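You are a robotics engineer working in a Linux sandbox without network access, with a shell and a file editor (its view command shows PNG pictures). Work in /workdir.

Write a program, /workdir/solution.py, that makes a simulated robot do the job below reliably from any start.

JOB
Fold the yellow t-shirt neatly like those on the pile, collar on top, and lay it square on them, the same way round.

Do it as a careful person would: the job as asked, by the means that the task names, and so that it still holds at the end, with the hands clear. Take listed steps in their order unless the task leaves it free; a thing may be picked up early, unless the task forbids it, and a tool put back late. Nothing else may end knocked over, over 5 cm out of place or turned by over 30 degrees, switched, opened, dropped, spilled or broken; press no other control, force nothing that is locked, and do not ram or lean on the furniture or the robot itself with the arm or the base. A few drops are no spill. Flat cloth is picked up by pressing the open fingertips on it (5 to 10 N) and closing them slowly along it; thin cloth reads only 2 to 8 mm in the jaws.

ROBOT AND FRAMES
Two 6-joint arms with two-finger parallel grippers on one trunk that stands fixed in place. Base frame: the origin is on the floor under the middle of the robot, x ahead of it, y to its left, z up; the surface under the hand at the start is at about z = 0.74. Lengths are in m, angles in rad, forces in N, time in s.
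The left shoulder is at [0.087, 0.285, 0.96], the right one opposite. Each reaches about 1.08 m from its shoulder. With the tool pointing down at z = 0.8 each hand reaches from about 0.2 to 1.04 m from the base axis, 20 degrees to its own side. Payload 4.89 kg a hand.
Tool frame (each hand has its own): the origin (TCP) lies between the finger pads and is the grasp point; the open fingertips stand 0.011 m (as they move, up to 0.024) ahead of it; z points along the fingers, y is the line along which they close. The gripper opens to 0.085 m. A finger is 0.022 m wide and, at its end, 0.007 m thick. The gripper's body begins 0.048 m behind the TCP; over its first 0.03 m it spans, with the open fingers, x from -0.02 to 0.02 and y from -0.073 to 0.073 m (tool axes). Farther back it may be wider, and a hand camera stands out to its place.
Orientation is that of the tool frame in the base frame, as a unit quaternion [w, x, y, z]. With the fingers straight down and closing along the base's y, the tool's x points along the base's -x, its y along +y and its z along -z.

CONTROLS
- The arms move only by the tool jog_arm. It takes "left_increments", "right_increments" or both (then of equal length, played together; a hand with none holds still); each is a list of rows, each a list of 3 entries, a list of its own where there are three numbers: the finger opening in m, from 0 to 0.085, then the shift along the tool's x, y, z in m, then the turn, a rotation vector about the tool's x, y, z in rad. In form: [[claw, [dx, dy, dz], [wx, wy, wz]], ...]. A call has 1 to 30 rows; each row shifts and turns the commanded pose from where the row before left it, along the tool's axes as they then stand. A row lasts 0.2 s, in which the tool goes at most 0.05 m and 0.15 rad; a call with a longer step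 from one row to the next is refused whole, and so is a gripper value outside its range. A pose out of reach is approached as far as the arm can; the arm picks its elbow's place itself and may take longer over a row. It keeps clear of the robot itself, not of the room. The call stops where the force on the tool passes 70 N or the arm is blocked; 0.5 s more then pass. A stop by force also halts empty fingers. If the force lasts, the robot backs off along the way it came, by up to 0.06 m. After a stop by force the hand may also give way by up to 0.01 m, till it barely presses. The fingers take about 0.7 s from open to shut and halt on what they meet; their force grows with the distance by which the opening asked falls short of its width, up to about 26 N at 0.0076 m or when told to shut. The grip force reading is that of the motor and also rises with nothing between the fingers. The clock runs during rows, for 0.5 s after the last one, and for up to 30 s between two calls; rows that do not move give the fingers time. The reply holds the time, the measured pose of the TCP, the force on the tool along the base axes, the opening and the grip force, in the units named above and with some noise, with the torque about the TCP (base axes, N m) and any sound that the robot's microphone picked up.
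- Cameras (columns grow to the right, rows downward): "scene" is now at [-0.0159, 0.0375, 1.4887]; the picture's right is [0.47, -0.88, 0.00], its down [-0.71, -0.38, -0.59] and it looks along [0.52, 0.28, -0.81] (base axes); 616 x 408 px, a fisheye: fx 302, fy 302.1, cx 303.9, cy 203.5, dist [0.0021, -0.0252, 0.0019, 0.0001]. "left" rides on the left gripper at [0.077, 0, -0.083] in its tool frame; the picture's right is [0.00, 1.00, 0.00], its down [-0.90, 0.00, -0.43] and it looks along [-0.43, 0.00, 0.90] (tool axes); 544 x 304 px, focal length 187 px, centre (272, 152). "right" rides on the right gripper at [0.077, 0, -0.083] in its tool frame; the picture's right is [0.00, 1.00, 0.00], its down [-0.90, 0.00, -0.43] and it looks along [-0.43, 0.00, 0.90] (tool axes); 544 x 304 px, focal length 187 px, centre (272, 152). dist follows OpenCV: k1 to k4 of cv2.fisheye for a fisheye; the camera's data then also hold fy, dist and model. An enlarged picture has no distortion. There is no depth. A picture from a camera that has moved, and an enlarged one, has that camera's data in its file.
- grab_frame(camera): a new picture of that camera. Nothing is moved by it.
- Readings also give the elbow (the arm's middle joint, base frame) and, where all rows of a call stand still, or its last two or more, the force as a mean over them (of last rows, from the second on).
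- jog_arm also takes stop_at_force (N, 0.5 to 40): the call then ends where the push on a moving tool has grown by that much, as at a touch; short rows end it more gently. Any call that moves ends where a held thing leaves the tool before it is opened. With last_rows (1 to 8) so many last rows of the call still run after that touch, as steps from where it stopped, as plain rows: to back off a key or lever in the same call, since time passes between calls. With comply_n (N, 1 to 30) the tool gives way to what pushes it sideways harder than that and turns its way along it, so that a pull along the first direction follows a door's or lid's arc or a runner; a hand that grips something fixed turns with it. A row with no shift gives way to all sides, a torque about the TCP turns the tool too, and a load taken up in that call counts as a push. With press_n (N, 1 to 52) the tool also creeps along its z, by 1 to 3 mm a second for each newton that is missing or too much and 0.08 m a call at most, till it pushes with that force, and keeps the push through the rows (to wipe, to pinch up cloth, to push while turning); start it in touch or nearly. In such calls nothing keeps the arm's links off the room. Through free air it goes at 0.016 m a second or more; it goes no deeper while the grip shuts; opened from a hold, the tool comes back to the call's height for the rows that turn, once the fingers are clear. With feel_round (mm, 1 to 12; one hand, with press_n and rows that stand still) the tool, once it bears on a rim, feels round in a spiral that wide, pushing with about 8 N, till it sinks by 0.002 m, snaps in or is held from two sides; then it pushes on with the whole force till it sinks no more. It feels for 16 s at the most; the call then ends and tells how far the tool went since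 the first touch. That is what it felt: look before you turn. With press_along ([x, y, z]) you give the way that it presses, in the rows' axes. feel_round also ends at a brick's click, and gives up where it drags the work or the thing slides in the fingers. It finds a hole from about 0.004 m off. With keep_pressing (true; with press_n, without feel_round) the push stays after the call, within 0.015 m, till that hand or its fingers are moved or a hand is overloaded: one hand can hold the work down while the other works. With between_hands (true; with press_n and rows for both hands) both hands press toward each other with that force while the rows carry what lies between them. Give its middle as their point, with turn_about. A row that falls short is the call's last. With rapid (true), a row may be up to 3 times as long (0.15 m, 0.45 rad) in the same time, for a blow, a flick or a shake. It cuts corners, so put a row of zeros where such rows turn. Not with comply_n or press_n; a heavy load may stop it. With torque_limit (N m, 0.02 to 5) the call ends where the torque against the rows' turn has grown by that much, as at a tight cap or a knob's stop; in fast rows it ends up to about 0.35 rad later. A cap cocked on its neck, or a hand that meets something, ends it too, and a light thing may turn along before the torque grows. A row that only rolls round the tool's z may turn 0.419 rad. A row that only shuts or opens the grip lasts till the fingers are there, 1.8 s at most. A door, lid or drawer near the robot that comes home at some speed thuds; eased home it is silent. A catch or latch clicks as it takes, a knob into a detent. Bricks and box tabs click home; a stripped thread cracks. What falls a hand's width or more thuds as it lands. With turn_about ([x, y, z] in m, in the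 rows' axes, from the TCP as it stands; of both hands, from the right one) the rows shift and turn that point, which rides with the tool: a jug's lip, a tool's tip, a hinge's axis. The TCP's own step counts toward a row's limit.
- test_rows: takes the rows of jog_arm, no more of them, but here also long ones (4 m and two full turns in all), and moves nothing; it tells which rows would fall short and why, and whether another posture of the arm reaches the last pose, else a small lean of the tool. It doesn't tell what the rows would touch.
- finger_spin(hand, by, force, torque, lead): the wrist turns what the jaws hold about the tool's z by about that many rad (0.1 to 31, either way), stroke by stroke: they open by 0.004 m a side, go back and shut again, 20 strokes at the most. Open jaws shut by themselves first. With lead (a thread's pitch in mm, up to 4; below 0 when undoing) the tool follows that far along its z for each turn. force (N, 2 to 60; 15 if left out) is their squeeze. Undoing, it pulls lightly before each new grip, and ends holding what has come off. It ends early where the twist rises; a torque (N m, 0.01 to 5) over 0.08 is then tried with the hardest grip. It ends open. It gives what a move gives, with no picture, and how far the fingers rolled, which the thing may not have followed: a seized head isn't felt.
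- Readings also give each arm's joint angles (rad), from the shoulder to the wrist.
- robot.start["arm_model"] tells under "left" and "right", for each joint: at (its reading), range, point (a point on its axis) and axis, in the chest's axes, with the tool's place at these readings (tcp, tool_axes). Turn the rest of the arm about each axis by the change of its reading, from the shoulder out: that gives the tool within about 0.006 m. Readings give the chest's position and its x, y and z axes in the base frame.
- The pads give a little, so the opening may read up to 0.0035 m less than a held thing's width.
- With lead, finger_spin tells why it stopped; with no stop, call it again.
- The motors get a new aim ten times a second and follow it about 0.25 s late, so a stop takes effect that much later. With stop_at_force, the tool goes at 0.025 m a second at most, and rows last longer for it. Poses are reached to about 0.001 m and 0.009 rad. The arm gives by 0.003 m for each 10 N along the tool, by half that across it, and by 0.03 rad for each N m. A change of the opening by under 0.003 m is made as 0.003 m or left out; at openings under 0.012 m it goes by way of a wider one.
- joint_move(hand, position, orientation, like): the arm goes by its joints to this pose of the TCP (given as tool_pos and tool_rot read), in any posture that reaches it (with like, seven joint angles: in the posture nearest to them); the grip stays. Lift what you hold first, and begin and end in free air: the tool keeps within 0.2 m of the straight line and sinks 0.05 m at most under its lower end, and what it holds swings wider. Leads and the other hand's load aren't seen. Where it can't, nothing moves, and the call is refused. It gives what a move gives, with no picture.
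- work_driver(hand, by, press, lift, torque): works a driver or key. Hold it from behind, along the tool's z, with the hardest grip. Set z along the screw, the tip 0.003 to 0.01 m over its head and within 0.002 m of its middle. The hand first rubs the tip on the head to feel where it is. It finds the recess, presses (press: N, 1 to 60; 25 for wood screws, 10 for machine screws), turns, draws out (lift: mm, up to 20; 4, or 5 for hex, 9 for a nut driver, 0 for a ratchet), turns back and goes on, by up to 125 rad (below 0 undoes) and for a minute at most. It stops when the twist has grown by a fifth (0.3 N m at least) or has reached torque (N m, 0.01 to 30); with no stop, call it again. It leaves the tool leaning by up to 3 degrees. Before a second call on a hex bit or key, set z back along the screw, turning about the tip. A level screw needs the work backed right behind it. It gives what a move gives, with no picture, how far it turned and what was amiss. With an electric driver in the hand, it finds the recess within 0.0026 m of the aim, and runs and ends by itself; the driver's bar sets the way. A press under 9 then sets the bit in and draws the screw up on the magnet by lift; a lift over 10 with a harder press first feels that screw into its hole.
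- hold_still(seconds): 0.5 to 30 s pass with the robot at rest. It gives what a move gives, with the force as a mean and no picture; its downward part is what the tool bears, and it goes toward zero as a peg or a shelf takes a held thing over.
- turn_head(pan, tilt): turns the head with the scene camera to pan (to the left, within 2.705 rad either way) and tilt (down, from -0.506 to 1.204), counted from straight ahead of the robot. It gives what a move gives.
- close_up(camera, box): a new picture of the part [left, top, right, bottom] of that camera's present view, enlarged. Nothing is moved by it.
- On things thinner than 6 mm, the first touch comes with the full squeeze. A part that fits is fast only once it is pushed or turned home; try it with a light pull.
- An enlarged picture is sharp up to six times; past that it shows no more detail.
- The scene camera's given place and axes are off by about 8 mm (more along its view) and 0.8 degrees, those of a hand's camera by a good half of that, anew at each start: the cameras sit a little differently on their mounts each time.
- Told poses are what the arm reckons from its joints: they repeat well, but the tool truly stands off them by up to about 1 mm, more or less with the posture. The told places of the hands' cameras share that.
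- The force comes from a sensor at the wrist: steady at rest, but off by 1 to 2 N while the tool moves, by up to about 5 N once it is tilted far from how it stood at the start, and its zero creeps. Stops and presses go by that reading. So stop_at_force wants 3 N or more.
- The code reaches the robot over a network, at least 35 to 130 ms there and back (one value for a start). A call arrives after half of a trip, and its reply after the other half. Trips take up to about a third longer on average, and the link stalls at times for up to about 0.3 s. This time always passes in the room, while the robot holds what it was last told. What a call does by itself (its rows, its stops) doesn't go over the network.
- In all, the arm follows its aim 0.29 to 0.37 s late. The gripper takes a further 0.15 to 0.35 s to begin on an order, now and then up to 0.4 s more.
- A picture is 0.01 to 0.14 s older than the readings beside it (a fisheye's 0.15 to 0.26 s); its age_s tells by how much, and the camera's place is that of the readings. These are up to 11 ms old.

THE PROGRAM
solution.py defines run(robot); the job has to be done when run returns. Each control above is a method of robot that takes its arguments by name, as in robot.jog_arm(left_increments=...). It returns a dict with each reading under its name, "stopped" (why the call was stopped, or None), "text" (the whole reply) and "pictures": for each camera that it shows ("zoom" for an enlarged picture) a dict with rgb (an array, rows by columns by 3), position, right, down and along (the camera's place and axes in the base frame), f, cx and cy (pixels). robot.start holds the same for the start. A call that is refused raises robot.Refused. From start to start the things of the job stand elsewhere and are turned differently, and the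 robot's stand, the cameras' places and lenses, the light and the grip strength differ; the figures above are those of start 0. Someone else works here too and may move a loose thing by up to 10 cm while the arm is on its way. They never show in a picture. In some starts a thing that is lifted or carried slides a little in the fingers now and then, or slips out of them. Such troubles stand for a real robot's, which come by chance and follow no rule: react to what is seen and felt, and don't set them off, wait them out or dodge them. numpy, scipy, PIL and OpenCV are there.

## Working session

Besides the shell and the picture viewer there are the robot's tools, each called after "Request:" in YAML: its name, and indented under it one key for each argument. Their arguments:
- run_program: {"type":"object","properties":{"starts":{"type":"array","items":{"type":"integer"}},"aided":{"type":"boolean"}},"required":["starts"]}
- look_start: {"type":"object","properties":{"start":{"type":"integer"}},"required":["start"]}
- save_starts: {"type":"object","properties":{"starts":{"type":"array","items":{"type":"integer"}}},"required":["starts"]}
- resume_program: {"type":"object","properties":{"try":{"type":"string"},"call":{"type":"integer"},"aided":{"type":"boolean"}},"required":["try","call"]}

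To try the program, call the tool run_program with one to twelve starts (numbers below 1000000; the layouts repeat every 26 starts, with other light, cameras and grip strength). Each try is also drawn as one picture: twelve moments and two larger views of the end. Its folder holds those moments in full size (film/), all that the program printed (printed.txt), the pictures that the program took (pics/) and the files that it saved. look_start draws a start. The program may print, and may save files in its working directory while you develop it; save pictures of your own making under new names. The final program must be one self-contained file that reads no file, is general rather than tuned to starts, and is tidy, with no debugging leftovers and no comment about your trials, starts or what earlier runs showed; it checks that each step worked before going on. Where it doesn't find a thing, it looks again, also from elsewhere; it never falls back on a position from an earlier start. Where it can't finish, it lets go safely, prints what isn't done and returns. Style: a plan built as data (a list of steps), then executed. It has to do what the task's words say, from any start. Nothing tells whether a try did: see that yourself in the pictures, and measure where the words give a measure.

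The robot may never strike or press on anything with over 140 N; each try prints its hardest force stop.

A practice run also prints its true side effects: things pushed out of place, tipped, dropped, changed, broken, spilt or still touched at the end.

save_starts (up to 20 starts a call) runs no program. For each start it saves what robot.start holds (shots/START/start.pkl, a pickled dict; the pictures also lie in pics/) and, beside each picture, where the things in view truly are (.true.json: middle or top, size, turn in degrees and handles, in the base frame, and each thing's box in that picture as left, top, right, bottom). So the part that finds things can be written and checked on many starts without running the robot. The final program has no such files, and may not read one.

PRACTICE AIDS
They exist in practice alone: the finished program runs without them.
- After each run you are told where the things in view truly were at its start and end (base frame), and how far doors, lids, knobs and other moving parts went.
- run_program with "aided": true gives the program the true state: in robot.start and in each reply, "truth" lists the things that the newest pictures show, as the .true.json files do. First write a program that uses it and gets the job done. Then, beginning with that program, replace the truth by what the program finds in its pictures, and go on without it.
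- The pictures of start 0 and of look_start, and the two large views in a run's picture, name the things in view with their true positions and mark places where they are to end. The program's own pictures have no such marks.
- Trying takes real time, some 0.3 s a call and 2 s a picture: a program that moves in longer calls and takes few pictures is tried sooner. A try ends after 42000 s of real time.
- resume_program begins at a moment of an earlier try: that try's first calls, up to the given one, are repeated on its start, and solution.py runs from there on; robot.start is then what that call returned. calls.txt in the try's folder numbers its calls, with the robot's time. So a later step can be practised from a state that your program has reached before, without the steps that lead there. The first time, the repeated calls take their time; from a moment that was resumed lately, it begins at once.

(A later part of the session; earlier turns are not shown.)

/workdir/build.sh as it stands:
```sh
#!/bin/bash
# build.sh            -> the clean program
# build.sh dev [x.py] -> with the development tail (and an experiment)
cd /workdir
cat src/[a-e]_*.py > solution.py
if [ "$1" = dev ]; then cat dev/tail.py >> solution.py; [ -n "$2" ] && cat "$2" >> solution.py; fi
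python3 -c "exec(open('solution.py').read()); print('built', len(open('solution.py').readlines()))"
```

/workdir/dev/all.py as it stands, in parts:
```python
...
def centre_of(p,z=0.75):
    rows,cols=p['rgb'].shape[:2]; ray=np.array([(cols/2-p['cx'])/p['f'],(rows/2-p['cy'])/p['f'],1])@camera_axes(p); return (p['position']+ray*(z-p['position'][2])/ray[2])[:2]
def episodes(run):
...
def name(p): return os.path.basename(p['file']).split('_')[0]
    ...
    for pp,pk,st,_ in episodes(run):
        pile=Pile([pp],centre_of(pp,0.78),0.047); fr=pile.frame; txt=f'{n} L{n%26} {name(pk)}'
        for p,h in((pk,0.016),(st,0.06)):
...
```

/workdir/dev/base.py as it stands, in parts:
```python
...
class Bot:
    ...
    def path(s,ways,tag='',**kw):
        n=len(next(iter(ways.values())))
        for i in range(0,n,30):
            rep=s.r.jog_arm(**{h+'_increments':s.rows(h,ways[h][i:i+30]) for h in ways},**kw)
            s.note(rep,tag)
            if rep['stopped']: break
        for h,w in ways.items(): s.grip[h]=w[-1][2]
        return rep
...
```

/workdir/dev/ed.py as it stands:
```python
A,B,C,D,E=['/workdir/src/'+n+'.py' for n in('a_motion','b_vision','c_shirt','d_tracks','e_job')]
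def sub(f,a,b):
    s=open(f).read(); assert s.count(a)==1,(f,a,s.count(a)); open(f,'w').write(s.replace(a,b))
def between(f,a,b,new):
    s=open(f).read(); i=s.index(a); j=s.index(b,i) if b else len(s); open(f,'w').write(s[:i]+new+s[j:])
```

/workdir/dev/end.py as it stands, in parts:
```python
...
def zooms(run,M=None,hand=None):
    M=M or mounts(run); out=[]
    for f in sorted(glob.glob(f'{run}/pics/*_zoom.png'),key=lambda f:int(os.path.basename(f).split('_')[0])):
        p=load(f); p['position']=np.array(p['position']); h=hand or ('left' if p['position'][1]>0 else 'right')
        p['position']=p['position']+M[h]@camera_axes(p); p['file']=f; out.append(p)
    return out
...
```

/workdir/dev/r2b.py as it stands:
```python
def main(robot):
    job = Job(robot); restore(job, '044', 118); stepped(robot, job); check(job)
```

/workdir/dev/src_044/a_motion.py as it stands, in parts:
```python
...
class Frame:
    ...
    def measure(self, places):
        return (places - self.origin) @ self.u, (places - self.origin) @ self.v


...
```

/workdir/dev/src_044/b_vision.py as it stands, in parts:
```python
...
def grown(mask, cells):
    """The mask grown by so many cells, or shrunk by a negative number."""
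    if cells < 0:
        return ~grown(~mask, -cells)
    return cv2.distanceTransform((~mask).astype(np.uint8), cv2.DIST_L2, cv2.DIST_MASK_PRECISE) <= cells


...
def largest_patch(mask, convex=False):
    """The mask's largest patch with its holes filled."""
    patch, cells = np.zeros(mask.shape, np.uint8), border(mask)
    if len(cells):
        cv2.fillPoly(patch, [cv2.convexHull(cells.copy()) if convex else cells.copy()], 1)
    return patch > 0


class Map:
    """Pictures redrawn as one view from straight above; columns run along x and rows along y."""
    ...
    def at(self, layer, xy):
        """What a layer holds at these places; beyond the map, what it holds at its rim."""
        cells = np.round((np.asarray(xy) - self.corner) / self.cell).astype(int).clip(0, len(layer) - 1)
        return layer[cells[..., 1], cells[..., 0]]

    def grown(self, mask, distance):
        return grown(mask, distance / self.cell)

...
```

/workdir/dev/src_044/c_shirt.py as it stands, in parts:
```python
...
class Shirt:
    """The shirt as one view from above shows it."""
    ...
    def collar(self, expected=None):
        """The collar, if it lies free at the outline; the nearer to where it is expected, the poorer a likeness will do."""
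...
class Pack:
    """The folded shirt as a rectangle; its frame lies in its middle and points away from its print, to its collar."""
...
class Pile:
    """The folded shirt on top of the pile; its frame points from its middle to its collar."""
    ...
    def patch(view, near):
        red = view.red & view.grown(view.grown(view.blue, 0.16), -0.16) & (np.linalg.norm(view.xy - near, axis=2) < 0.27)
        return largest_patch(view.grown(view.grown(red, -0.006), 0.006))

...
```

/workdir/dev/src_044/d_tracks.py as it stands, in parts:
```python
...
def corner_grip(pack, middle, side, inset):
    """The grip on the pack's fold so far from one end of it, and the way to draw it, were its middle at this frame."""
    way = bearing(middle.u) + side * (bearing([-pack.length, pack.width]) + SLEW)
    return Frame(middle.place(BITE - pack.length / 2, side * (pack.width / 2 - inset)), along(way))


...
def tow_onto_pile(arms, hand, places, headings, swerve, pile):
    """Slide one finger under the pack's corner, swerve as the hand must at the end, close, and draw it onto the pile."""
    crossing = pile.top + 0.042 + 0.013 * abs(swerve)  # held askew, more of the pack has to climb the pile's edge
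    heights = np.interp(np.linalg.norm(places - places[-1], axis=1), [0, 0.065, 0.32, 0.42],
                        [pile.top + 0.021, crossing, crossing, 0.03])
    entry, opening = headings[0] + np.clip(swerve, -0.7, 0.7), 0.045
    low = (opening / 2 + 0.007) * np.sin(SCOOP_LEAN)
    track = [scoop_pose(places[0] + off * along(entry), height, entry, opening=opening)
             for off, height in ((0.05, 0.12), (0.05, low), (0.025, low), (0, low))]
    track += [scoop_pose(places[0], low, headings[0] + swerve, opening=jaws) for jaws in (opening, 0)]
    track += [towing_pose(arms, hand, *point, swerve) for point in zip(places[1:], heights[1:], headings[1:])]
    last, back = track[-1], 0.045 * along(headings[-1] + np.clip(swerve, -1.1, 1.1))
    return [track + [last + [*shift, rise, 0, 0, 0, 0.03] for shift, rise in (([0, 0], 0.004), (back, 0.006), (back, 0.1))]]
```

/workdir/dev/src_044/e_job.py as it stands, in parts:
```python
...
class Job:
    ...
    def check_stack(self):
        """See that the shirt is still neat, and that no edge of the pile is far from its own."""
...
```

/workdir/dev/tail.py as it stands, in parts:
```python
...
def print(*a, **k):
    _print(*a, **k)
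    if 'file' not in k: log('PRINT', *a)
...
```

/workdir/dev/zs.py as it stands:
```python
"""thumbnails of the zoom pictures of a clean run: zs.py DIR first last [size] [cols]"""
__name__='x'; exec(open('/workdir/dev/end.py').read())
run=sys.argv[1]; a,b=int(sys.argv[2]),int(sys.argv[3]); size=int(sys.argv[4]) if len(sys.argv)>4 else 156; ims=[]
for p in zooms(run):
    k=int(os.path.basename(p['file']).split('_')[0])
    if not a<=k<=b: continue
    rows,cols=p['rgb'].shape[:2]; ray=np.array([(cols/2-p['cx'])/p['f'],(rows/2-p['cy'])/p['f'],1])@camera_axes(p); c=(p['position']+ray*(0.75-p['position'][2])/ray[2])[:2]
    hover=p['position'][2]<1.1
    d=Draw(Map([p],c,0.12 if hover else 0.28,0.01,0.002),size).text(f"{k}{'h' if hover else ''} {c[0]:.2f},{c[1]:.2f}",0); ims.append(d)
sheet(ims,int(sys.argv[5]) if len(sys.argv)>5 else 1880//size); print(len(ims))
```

View /workdir/dev/v.png

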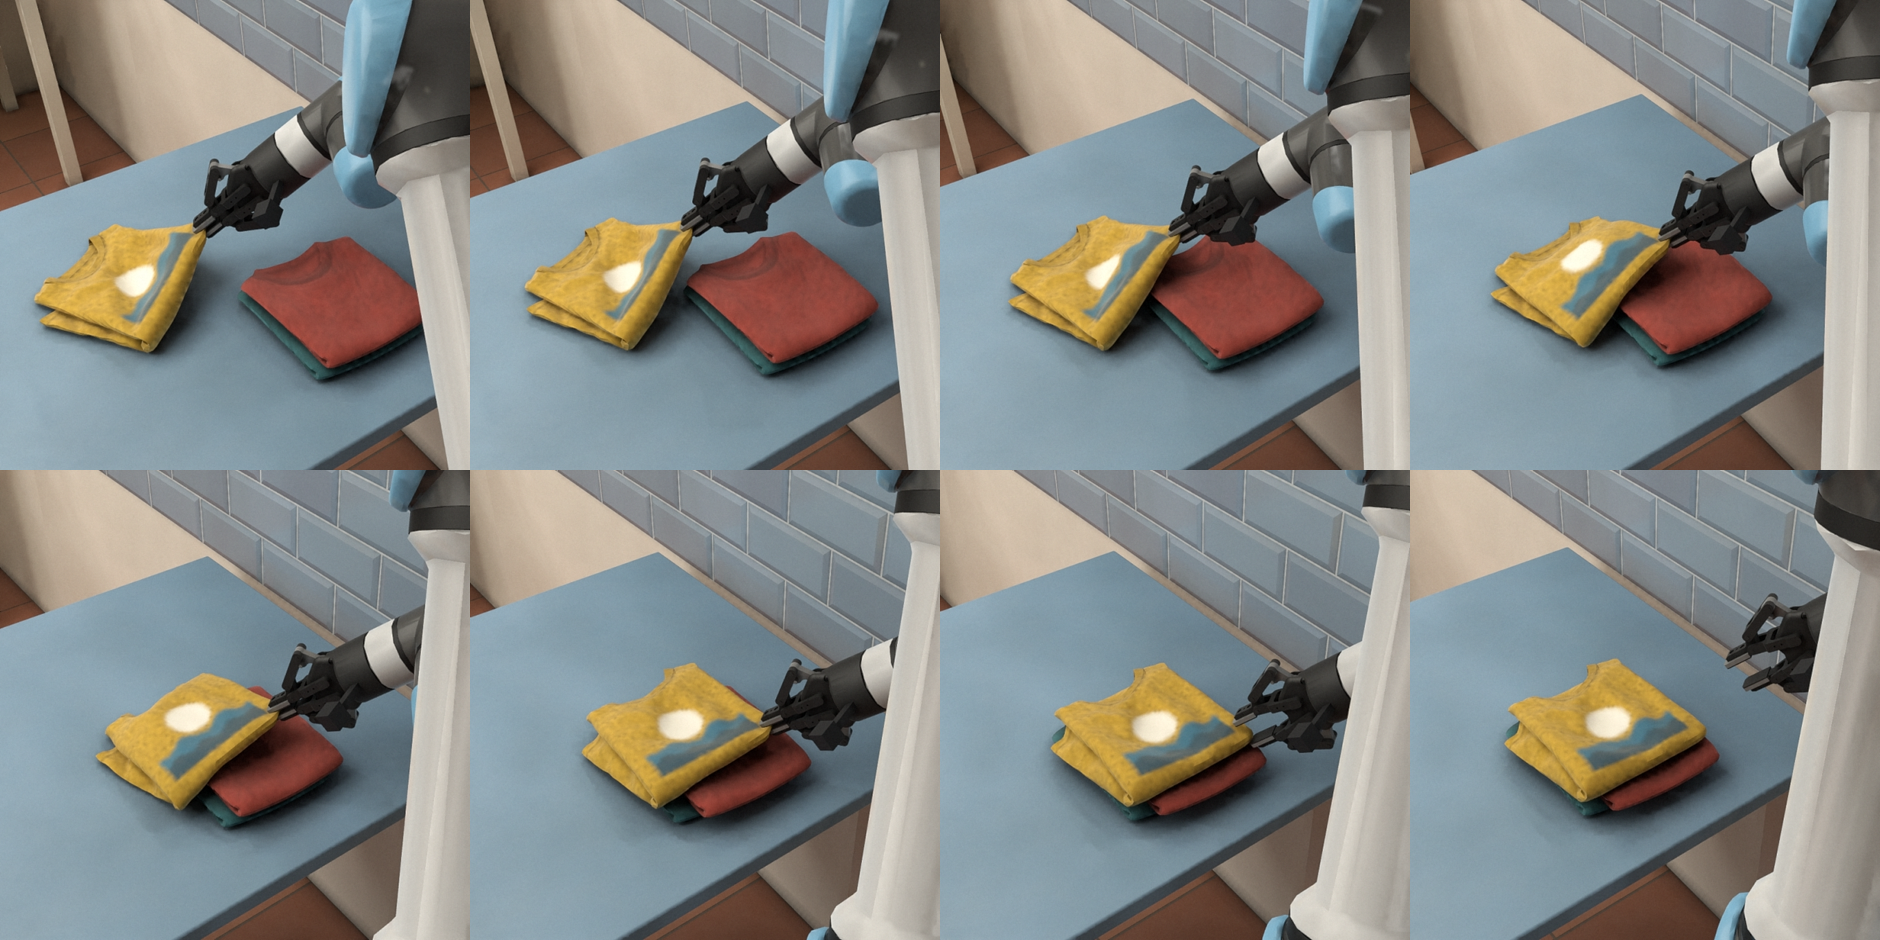

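```bash
cd /workdir; cat > dev/tows.py <<'EOF'
import cv2,glob,sys,numpy as np
ims=[]
for run in sys.argv[1:]:
    fs=sorted(glob.glob(f'/workdir/runs/{run}*/v*tow.png'))[-7:]+sorted(glob.glob(f'/workdir/runs/{run}*/v*check_stack.png'))
    row=[]
    for f in fs:
        im=cv2.imread(f); h,w=im.shape[:2]
        im=im[int(h*.22):int(h*.8),int(w*.21):int(w*.79)] if 'stack' in f else im[int(h*.2):int(h*.95),int(w*.05):int(w*.8)]
        row.append(cv2.resize(im,(236,236),interpolation=cv2.INTER_AREA))
    ims.append(np.hstack([row[0]*0]*(8-len(row))+row))
cv2.imwrite('/workdir/dev/v.png',np.vstack(ims))
EOF
python3 - <<'EOF'
import sys; sys.path.insert(0,'dev')
from ed import *
sub(D,'crossing = pile.top + 0.042 + 0.013 * abs(swerve)','crossing = pile.top + 0.075 + 0.013 * abs(swerve)')
sub(D,'[0, 0.065, 0.32, 0.42]','[0, 0.06, 0.25, 0.42]')
EOF
./build.sh dev dev/r2.py
```

```text
built 1565
```

Request:
resume_program:
  try: "044_start312"
  call: 92
  aided: true

```text
start 312: the program ran to its end; ended at 238 s after 31 calls; force stops 0; side effects: none; picture: runs/046_start312/film.png
truly, at the start (base frame, m): yellow t-shirt middle [0.766, 0.18, 0.774], its own corners (two of the hem, then the upper outer ends) [[0.749, 0.148, 0.741], [0.75, 0.207, 0.741], [0.722, 0.27, 0.741], [0.817, 0.136, 0.741]], the middle of its top edge [0.763, 0.211, 0.803], 18% lying open
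truly, at the end (base frame, m): yellow t-shirt middle [0.685, -0.51, 0.794], its own corners (two of the hem, then the upper outer ends) [[0.767, -0.443, 0.789], [0.773, -0.555, 0.791], [0.712, -0.486, 0.79], [0.705, -0.556, 0.79]], the middle of its top edge [0.801, -0.514, 0.783], 29% lying open; folded red t-shirt middle [0.694, -0.515, 0.771], turned -89.0 degrees; folded teal t-shirt middle [0.705, -0.511, 0.75], turned -91.0 degrees
18 [ 0.868 -0.414  0.815 -0.49   0.428  0.798  0.   ] [-0.5, -0.2, 0.3] ([0.695, -0.515, 0.771], -89.0, 0)
20 [ 0.822 -0.452  0.845 -0.62   0.523  0.731  0.   ] [-0.5, 0.1, 0.0] ([0.695, -0.515, 0.771], -89.0, 0)
22 [ 0.772 -0.487  0.855 -0.743  0.607  0.663  0.   ] [-0.7, 0.7, -0.1] ([0.695, -0.515, 0.771], -89.0, 0)
24 [ 0.723 -0.52   0.855 -0.844  0.667  0.601  0.   ] [-0.3, 0.3, 0.2] ([0.695, -0.515, 0.771], -89.0, 0)
26 [ 0.671 -0.55   0.853 -0.915  0.713  0.548  0.   ] [-0.4, 0.5, 0.5] ([0.694, -0.515, 0.771], -89.0, 0)
28 [ 0.62  -0.582  0.827 -0.973  0.744  0.503  0.   ] [0.0, 0.3, 0.7] ([0.694, -0.515, 0.771], -89.0, 0)
30 [ 0.598 -0.601  0.803 -0.981  0.709  0.474  0.03 ] [-0.7, 0.7, 0.3] ([0.694, -0.515, 0.771], -89.0, 0)
32 [ 0.56  -0.627  0.899 -0.981  0.708  0.473  0.03 ] [-0.8, 0.5, 0.7] ([0.694, -0.515, 0.771], -89.0, 0)
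Offset [-0.001  0.007  0.027  0.222  0.194  0.502  0.013]
red ([0.694, -0.515, 0.771], -89.0, 0) tee [[0.581, -0.419, 0.798], [0.594, -0.611, 0.794], [0.787, -0.6, 0.806], [0.792, -0.425, 0.786]]
```

```bash
cd /workdir; python3 dev/tows.py 045 046
```

```text
(no output)
```

View /workdir/dev/v.png

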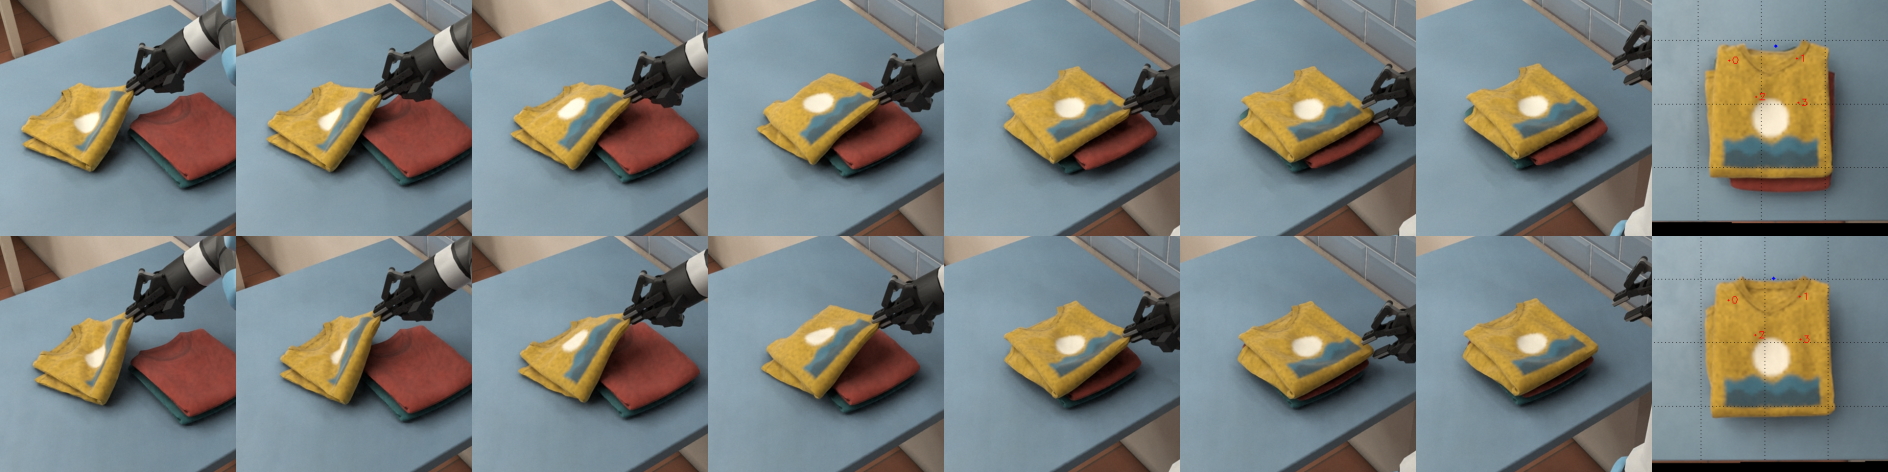

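```bash
cd /workdir; python3 - <<'EOF'
import sys; sys.path.insert(0,'dev')
from ed import *
sub(D,'crossing = pile.top + 0.075 + 0.013 * abs(swerve)','crossing = pile.top + 0.105 + 0.013 * abs(swerve)')
sub(D,'[0, 0.06, 0.25, 0.42]','[0, 0.075, 0.22, 0.42]')
EOF
./build.sh dev dev/r2.py
```

```text
built 1565
```

Request:
resume_program:
  try: "044_start312"
  call: 92
  aided: true

```text
start 312: the program ran to its end; ended at 240 s after 31 calls; force stops 0; side effects: none; picture: runs/047_start312/film.png
truly, at the start (base frame, m): yellow t-shirt middle [0.766, 0.18, 0.774], its own corners (two of the hem, then the upper outer ends) [[0.749, 0.148, 0.741], [0.75, 0.207, 0.741], [0.722, 0.27, 0.741], [0.817, 0.136, 0.741]], the middle of its top edge [0.763, 0.211, 0.803], 18% lying open
truly, at the end (base frame, m): yellow t-shirt middle [0.683, -0.515, 0.794], its own corners (two of the hem, then the upper outer ends) [[0.765, -0.449, 0.789], [0.77, -0.561, 0.792], [0.711, -0.492, 0.79], [0.702, -0.561, 0.79]], the middle of its top edge [0.799, -0.52, 0.783], 30% lying open; folded red t-shirt middle [0.695, -0.515, 0.771], turned -89.0 degrees; folded teal t-shirt middle [0.705, -0.511, 0.75], turned -91.0 degrees
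18 [ 0.867 -0.413  0.822 -0.487  0.421  0.795  0.   ] [-0.9, -0.4, 0.0] ([0.695, -0.515, 0.771], -89.0, 0)
20 [ 0.821 -0.452  0.856 -0.63   0.527  0.729  0.   ] [-0.3, -0.5, 0.2] ([0.695, -0.515, 0.771], -89.0, 0)
22 [ 0.773 -0.486  0.884 -0.736  0.607  0.666  0.   ] [-0.2, 0.0, 0.2] ([0.695, -0.515, 0.771], -89.0, 0)
24 [ 0.721 -0.52   0.885 -0.84   0.671  0.6    0.   ] [-0.1, 0.2, 0.1] ([0.695, -0.515, 0.771], -89.0, 0)
26 [ 0.671 -0.551  0.884 -0.923  0.719  0.544  0.   ] [-0.5, 0.3, 0.3] ([0.695, -0.515, 0.771], -89.0, 0)
28 [ 0.619 -0.581  0.833 -0.983  0.744  0.505  0.   ] [-0.1, 1.0, 0.9] ([0.695, -0.515, 0.771], -89.0, 0)
30 [ 0.598 -0.602  0.803 -0.966  0.702  0.477  0.03 ] [-0.8, 0.2, 0.8] ([0.695, -0.515, 0.771], -89.0, 0)
32 [ 0.559 -0.627  0.899 -0.981  0.708  0.475  0.03 ] [-1.1, 0.3, 0.0] ([0.695, -0.515, 0.771], -89.0, 0)
Offset [-0.002  0.004  0.018  0.224  0.195  0.434  0.01 ]
red ([0.695, -0.515, 0.771], -89.0, 0) tee [[0.581, -0.422, 0.8], [0.591, -0.614, 0.794], [0.784, -0.606, 0.807], [0.792, -0.431, 0.785]]
```

```bash
cd /workdir; python3 dev/tows.py 046 047; cp dev/v.png dev/v1.png; python3 dev/zs.py runs/044_start312 0 999 125
```

```text
113
```

View /workdir/dev/v1.png

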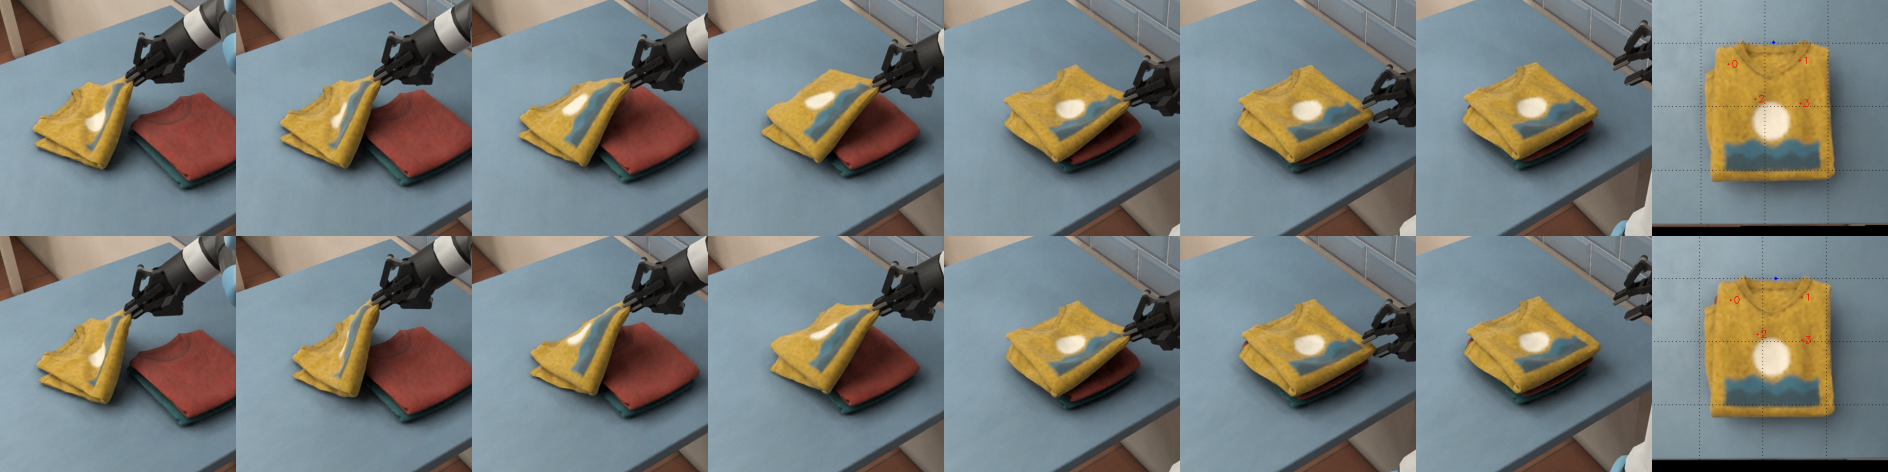

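View /workdir/dev/v.png

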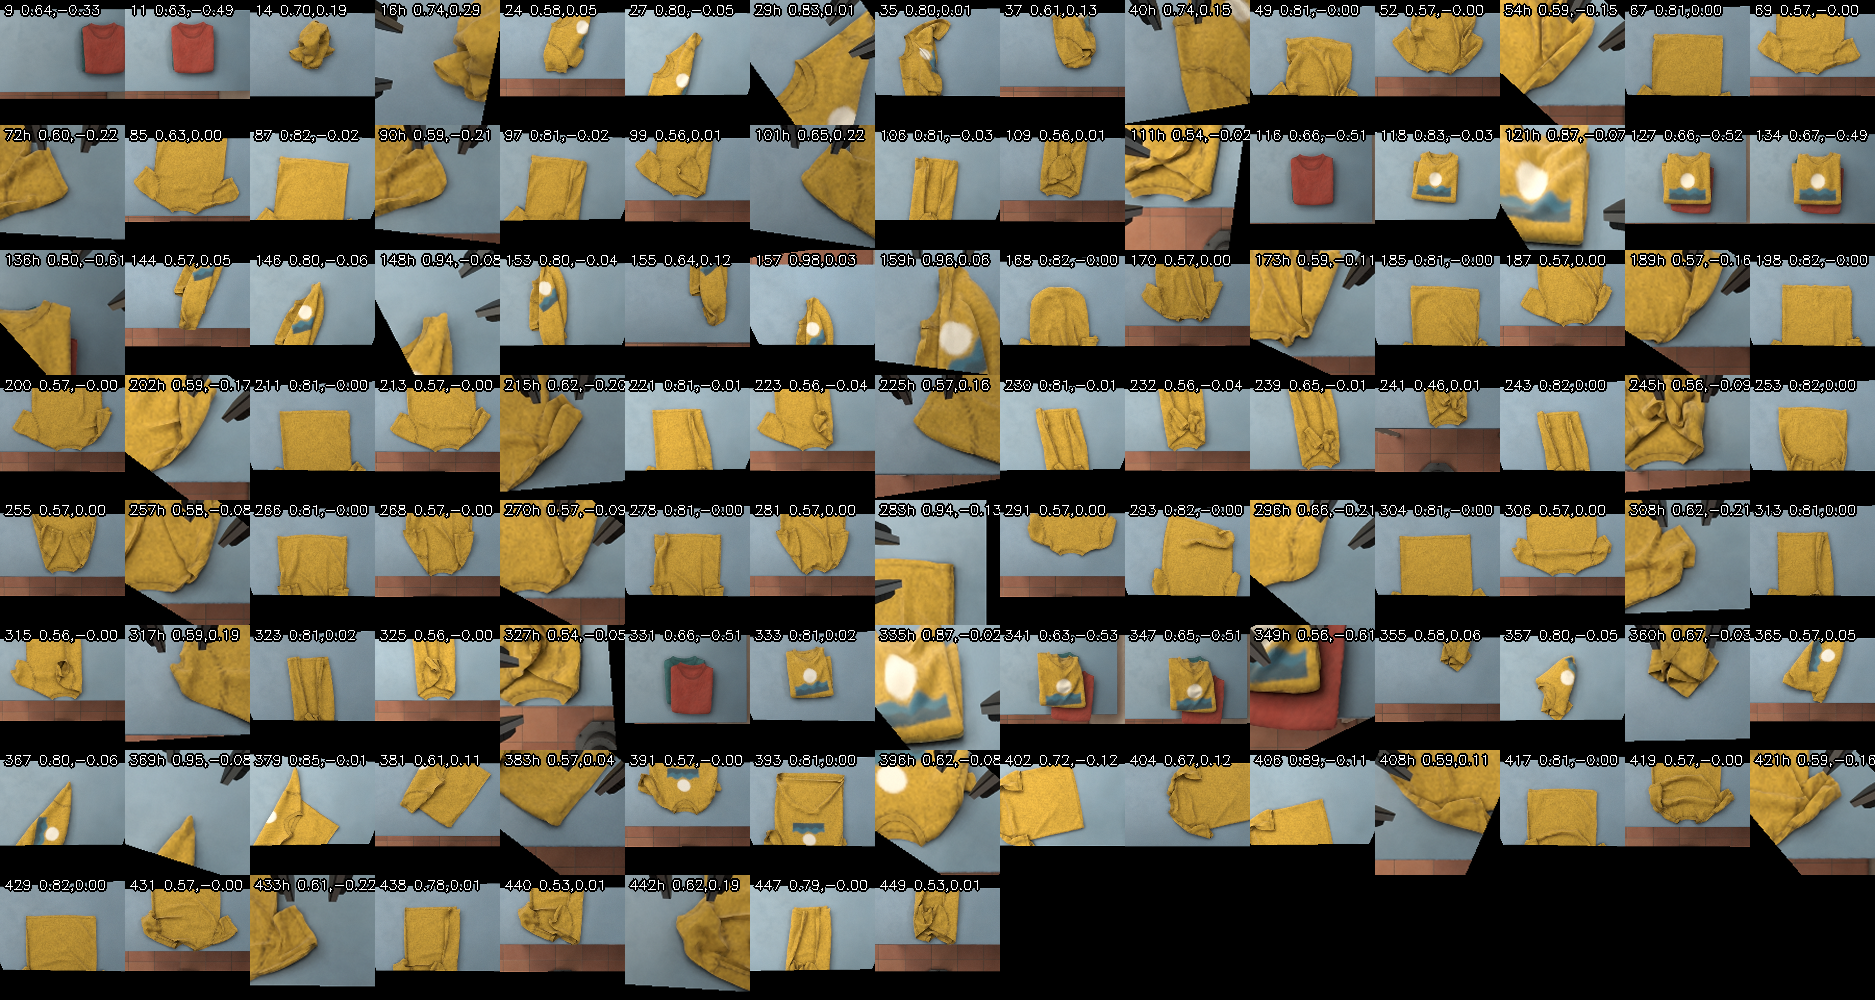

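```bash
cd /workdir; cat > dev/t33.py <<'EOF'
exec(open('/workdir/dev/all.py').read())
for run in sorted(glob.glob('runs/044_*')):
    n=int(run.split('start')[1]); Z=zooms(run)
    for pp,pk,st,_ in episodes(run):
        pile=Pile([pp],centre_of(pp,0.78),0.047); txt=f'{n} L{n%26} {name(pk)}'
        for p,h in((pk,0.016),(st,0.065)):
            if p is None: continue
            v=Map([p],centre_of(p),0.35,h); s=Shirt(v,largest_patch(v.yellow)); k=Pack(s); c=s.collar(k.frame.place(k.length/2))
            txt+=' | oc%+3.0f '%(k.off_centre*1e3)+('collar u%+3.0f v%+3.0f odds%5.1f'%(1e3*(k.frame.measure(c.frame.origin)[0]-k.length/2),1e3*k.frame.measure(c.frame.origin)[1],c.odds) if c else 'none'.ljust(26))
            if p is pk:
                hv=Z[[z['file'] for z in Z].index(pk['file'])+1]
                if np.linalg.norm(hv['position']-np.r_[centre_of(hv),0.75])<0.36:
                    place=corner_grip(k,k.frame,-1,0.018).origin; w=Map([hv],place,0.12,h); known=(w.yellow|w.blue)&(np.linalg.norm(w.xy-place,axis=2)<0.045); o=[]
                    plain=v.grown(v.yellow,-0.005)|v.grown(~v.yellow,-0.005); hull=largest_patch(s.mask,convex=True); 
                    for sh in([0,0],[0.02,0],[0,0.02],[-0.02,0],[0,-0.02],[0.04,0.0]):
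                        k2=known&~v.at(hull&~v.grown(v.yellow,-0.01)&v.grown(hull,-0.004),w.xy+sh)
                        o.append('%.2f/%.2f'%(np.mean(w.yellow[known]!=v.at(v.yellow,w.xy[known]+sh)),np.mean(w.yellow[known&v.at(plain,w.xy+sh)]!=v.at(v.yellow,w.xy[known&v.at(plain,w.xy+sh)]+sh))))
                    txt+=' moved '+' '.join(o[:1]+o[-3:])
            else:
                low=Map([p],pile.frame.origin,0.3,pile.top-0.012); red=low.xy[Pile.patch(low,pile.frame.origin)]
                if len(red):
                    u,w=k.frame.measure(red); out=np.maximum(abs(u)-k.length/2,abs(w)-k.width/2)
                    u,w=pile.frame.measure(red); out2=np.maximum(abs(u)-pile.length/2,abs(w)-pile.width/2)
                    txt+=' red beyond pack %.0f, beyond its place %.0f'%(1e3*np.sort(out)[-20:][0],1e3*np.sort(out2)[-20:][0])
        print(txt)
EOF
python3 dev/t33.py; python3 dev/zs.py runs/044_start331 118 300 125
```

```text
287 L1 103 | oc -3 collar u -3 v -7 odds -2.8
287 L1 240 | oc -5 collar u -5 v -3 odds  3.6 moved 0.28/0.24 0.32/0.28 0.38/0.35 0.34/0.32 | oc -8 collar u -4 v -7 odds  2.9
290 L4 144 | oc +4 collar u -3 v +2 odds -1.7 moved 0.21/0.14 0.24/0.20 0.38/0.33 0.37/0.36 | oc -0 collar u -0 v -7 odds  3.0
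295 L9 114 | oc-11 collar u -1 v-16 odds  3.3 moved 0.25/0.18 0.38/0.36 0.40/0.36 0.56/0.58 | oc-14 collar u -0 v-25 odds  1.4
295 L9 238 | oc -5 collar u -8 v -0 odds  1.8 moved 0.22/0.12 0.41/0.38 0.36/0.31 0.54/0.54 | oc -7 collar u -4 v-14 odds -1.0 red beyond pack 52, beyond its place 60
295 L9 386 | oc-10 collar u -6 v-11 odds  0.6 moved 0.20/0.08 0.49/0.46 0.30/0.25 0.59/0.66 | oc-13 collar u -2 v-15 odds  2.5
296 L10 136 | oc -6 collar u -2 v-15 odds  3.5 moved 0.23/0.15 0.33/0.28 0.39/0.36 0.48/0.46 | oc-14 collar u -6 v-22 odds  3.2 red beyond pack -15, beyond its place -4
302 L16 125 | oc +0 collar u -9 v-10 odds  3.1 moved 0.33/0.28 0.38/0.31 0.55/0.56 0.45/0.44
302 L16 133 | oc +2 collar u -9 v-10 odds  3.0 moved 0.34/0.29 0.37/0.31 0.57/0.57 0.45/0.43 | oc -3 collar u-10 v -1 odds  1.5 red beyond pack -11, beyond its place -11
310 L24 118 | oc -6 collar u -5 v -4 odds  3.2 moved 0.22/0.16 0.20/0.18 0.32/0.27 0.42/0.42 | oc-10 collar u -2 v-11 odds  0.1
310 L24 236 | oc +5 collar u -3 v -1 odds -1.4 moved 0.19/0.16 0.27/0.23 0.29/0.24 0.42/0.41 | oc +4 collar u -1 v +3 odds  3.1
311 L25 103 | oc -4 collar u -4 v-11 odds  3.3
311 L25 257 | oc -0 collar u -5 v -6 odds  3.4 moved 0.31/0.23 0.43/0.39 0.42/0.42 0.51/0.52
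311 L25 266 | oc -1 collar u -5 v -6 odds  3.9 moved 0.31/0.23 0.44/0.41 0.42/0.41 0.51/0.52 | oc +1 collar u -3 v -2 odds  4.6 red beyond pack 68, beyond its place 83
312 L0 118 | oc -1 collar u -1 v-11 odds  3.2 moved 0.13/0.05 0.28/0.24 0.35/0.31 0.37/0.36 | oc -4 collar u -1 v-14 odds -0.9 red beyond pack 40, beyond its place 38
312 L0 333 | oc +2 collar u -1 v+11 odds  1.2 moved 0.15/0.07 0.28/0.25 0.37/0.32 0.41/0.38 | oc-10 collar u-16 v-19 odds -2.0 red beyond pack 51, beyond its place 47
320 L8 133 | oc +7 collar u -0 v+12 odds -1.5 moved 0.25/0.16 0.36/0.33 0.39/0.33 0.38/0.37 | oc -8 collar u -1 v+16 odds -3.3 red beyond pack 3, beyond its place -3
326 L14 208 | oc-11 collar u-11 v+36 odds  1.2 moved 0.23/0.17 0.21/0.12 0.40/0.36 0.43/0.42 | oc-16 collar u -6 v+32 odds  2.3
326 L14 445 | oc+14 none                       moved 0.19/0.14 0.20/0.13 0.42/0.39 0.34/0.32 | oc +6 collar u -4 v-13 odds  3.3
331 L19 118 | oc-14 collar u -4 v-11 odds  2.4 moved 0.30/0.21 0.52/0.50 0.43/0.42 0.58/0.60 | oc-27 collar u -5 v-20 odds  2.6
331 L19 279 | oc -4 collar u -2 v +2 odds  2.3 moved 0.25/0.18 0.32/0.27 0.37/0.36 0.32/0.27 | oc-18 collar u -3 v-11 odds -0.7 red beyond pack 42, beyond its place 49
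331 L19 392 | oc -8 collar u -7 v +1 odds -0.2 moved 0.26/0.18 0.46/0.44 0.47/0.47 0.51/0.51 | oc-15 collar u -1 v -8 odds  0.1
345 L7 115 | oc +2 collar u -4 v -2 odds  1.0 moved 0.27/0.14 0.41/0.38 0.43/0.40 0.48/0.46 | oc -1 collar u -4 v -7 odds  3.8
43
```

View /workdir/dev/v.png

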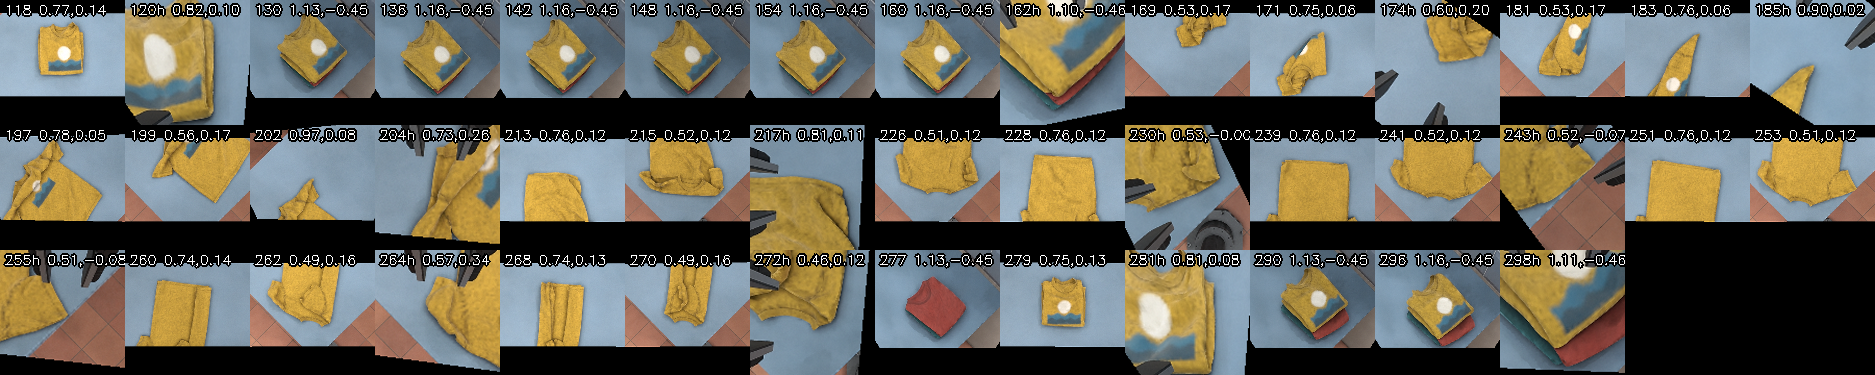

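```bash
cd /workdir; ls; ls dev src; cat build.sh; wc -l src/*.py; cat dev/ed.py
```

```text
build.sh
dev
log.txt
pics
runs
shots
solution.py
src
start0
dev:
__pycache__
all.py
base.py
big.py
c1.py
c10.py
c2.py
c3.py
c4.py
c5.py
c6.py
c7.py
c8.py
c9.py
cache
cal.py
cc.py
draw.py
dry.py
e1.py
e10.py
e11.py
e11b.py
e2.py
e3.py
e4.py
e5.py
e6.py
e7.py
e8.py
e9.py
ed.py
ed40.py
ed41.py
ed42.py
ed43.py
ed44.py
ed45.py
ed46.py
end.py
films.py
folds.py
g1.py
g2.py
g3.py
geo.py
layouts.pkl
lib.py
lk.py
m.py
mine.py
mock.py
mock2.py
o.py
p1.py
p2.py
p3.py
p4.py
p5.py
pairs.py
pk.py
pl.py
r1.py
r2.py
r2b.py
raw.py
rawend.py
rows.py
sh.py
sheet.png
sheet.py
sheet0.png
sheet1.png
sheet2.png
sheet2.py
solution_040.py
solution_042.py
src_020
src_024
src_025
src_031
src_035
src_039
src_040
src_041
src_044
st.py
t1.py
t10.py
t11.py
t12.py
t13.py
t14.py
t15.py
t16.py
t17.py
t18.py
t19.py
t2.py
t20.py
t21.py
t22.py
t23.py
t24.py
t25.py
t26.py
t27.py
t28.py
t29.py
t3.py
t30.py
t31.py
t32.py
t33.py
t4.py
t5.py
t6.py
t7.py
t8.py
t9.py
tail.py
tows.py
tw.py
v.png
v1.png
vs.py
w.png
x.py
y.py
zs.py

src:
a_motion.py
b_vision.py
c_shirt.py
d_tracks.py
e_job.py
#!/bin/bash
# build.sh            -> the clean program
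# build.sh dev [x.py] -> with the development tail (and an experiment)
cd /workdir
cat src/[a-e]_*.py > solution.py
if [ "$1" = dev ]; then cat dev/tail.py >> solution.py; [ -n "$2" ] && cat "$2" >> solution.py; fi
python3 -c "exec(open('solution.py').read()); print('built', len(open('solution.py').readlines()))"
  328 src/a_motion.py
  157 src/b_vision.py
  280 src/c_shirt.py
  180 src/d_tracks.py
  494 src/e_job.py
 1439 total
A,B,C,D,E=['/workdir/src/'+n+'.py' for n in('a_motion','b_vision','c_shirt','d_tracks','e_job')]
def sub(f,a,b):
    s=open(f).read(); assert s.count(a)==1,(f,a,s.count(a)); open(f,'w').write(s.replace(a,b))
def between(f,a,b,new):
    s=open(f).read(); i=s.index(a); j=s.index(b,i) if b else len(s); open(f,'w').write(s[:i]+new+s[j:])
```

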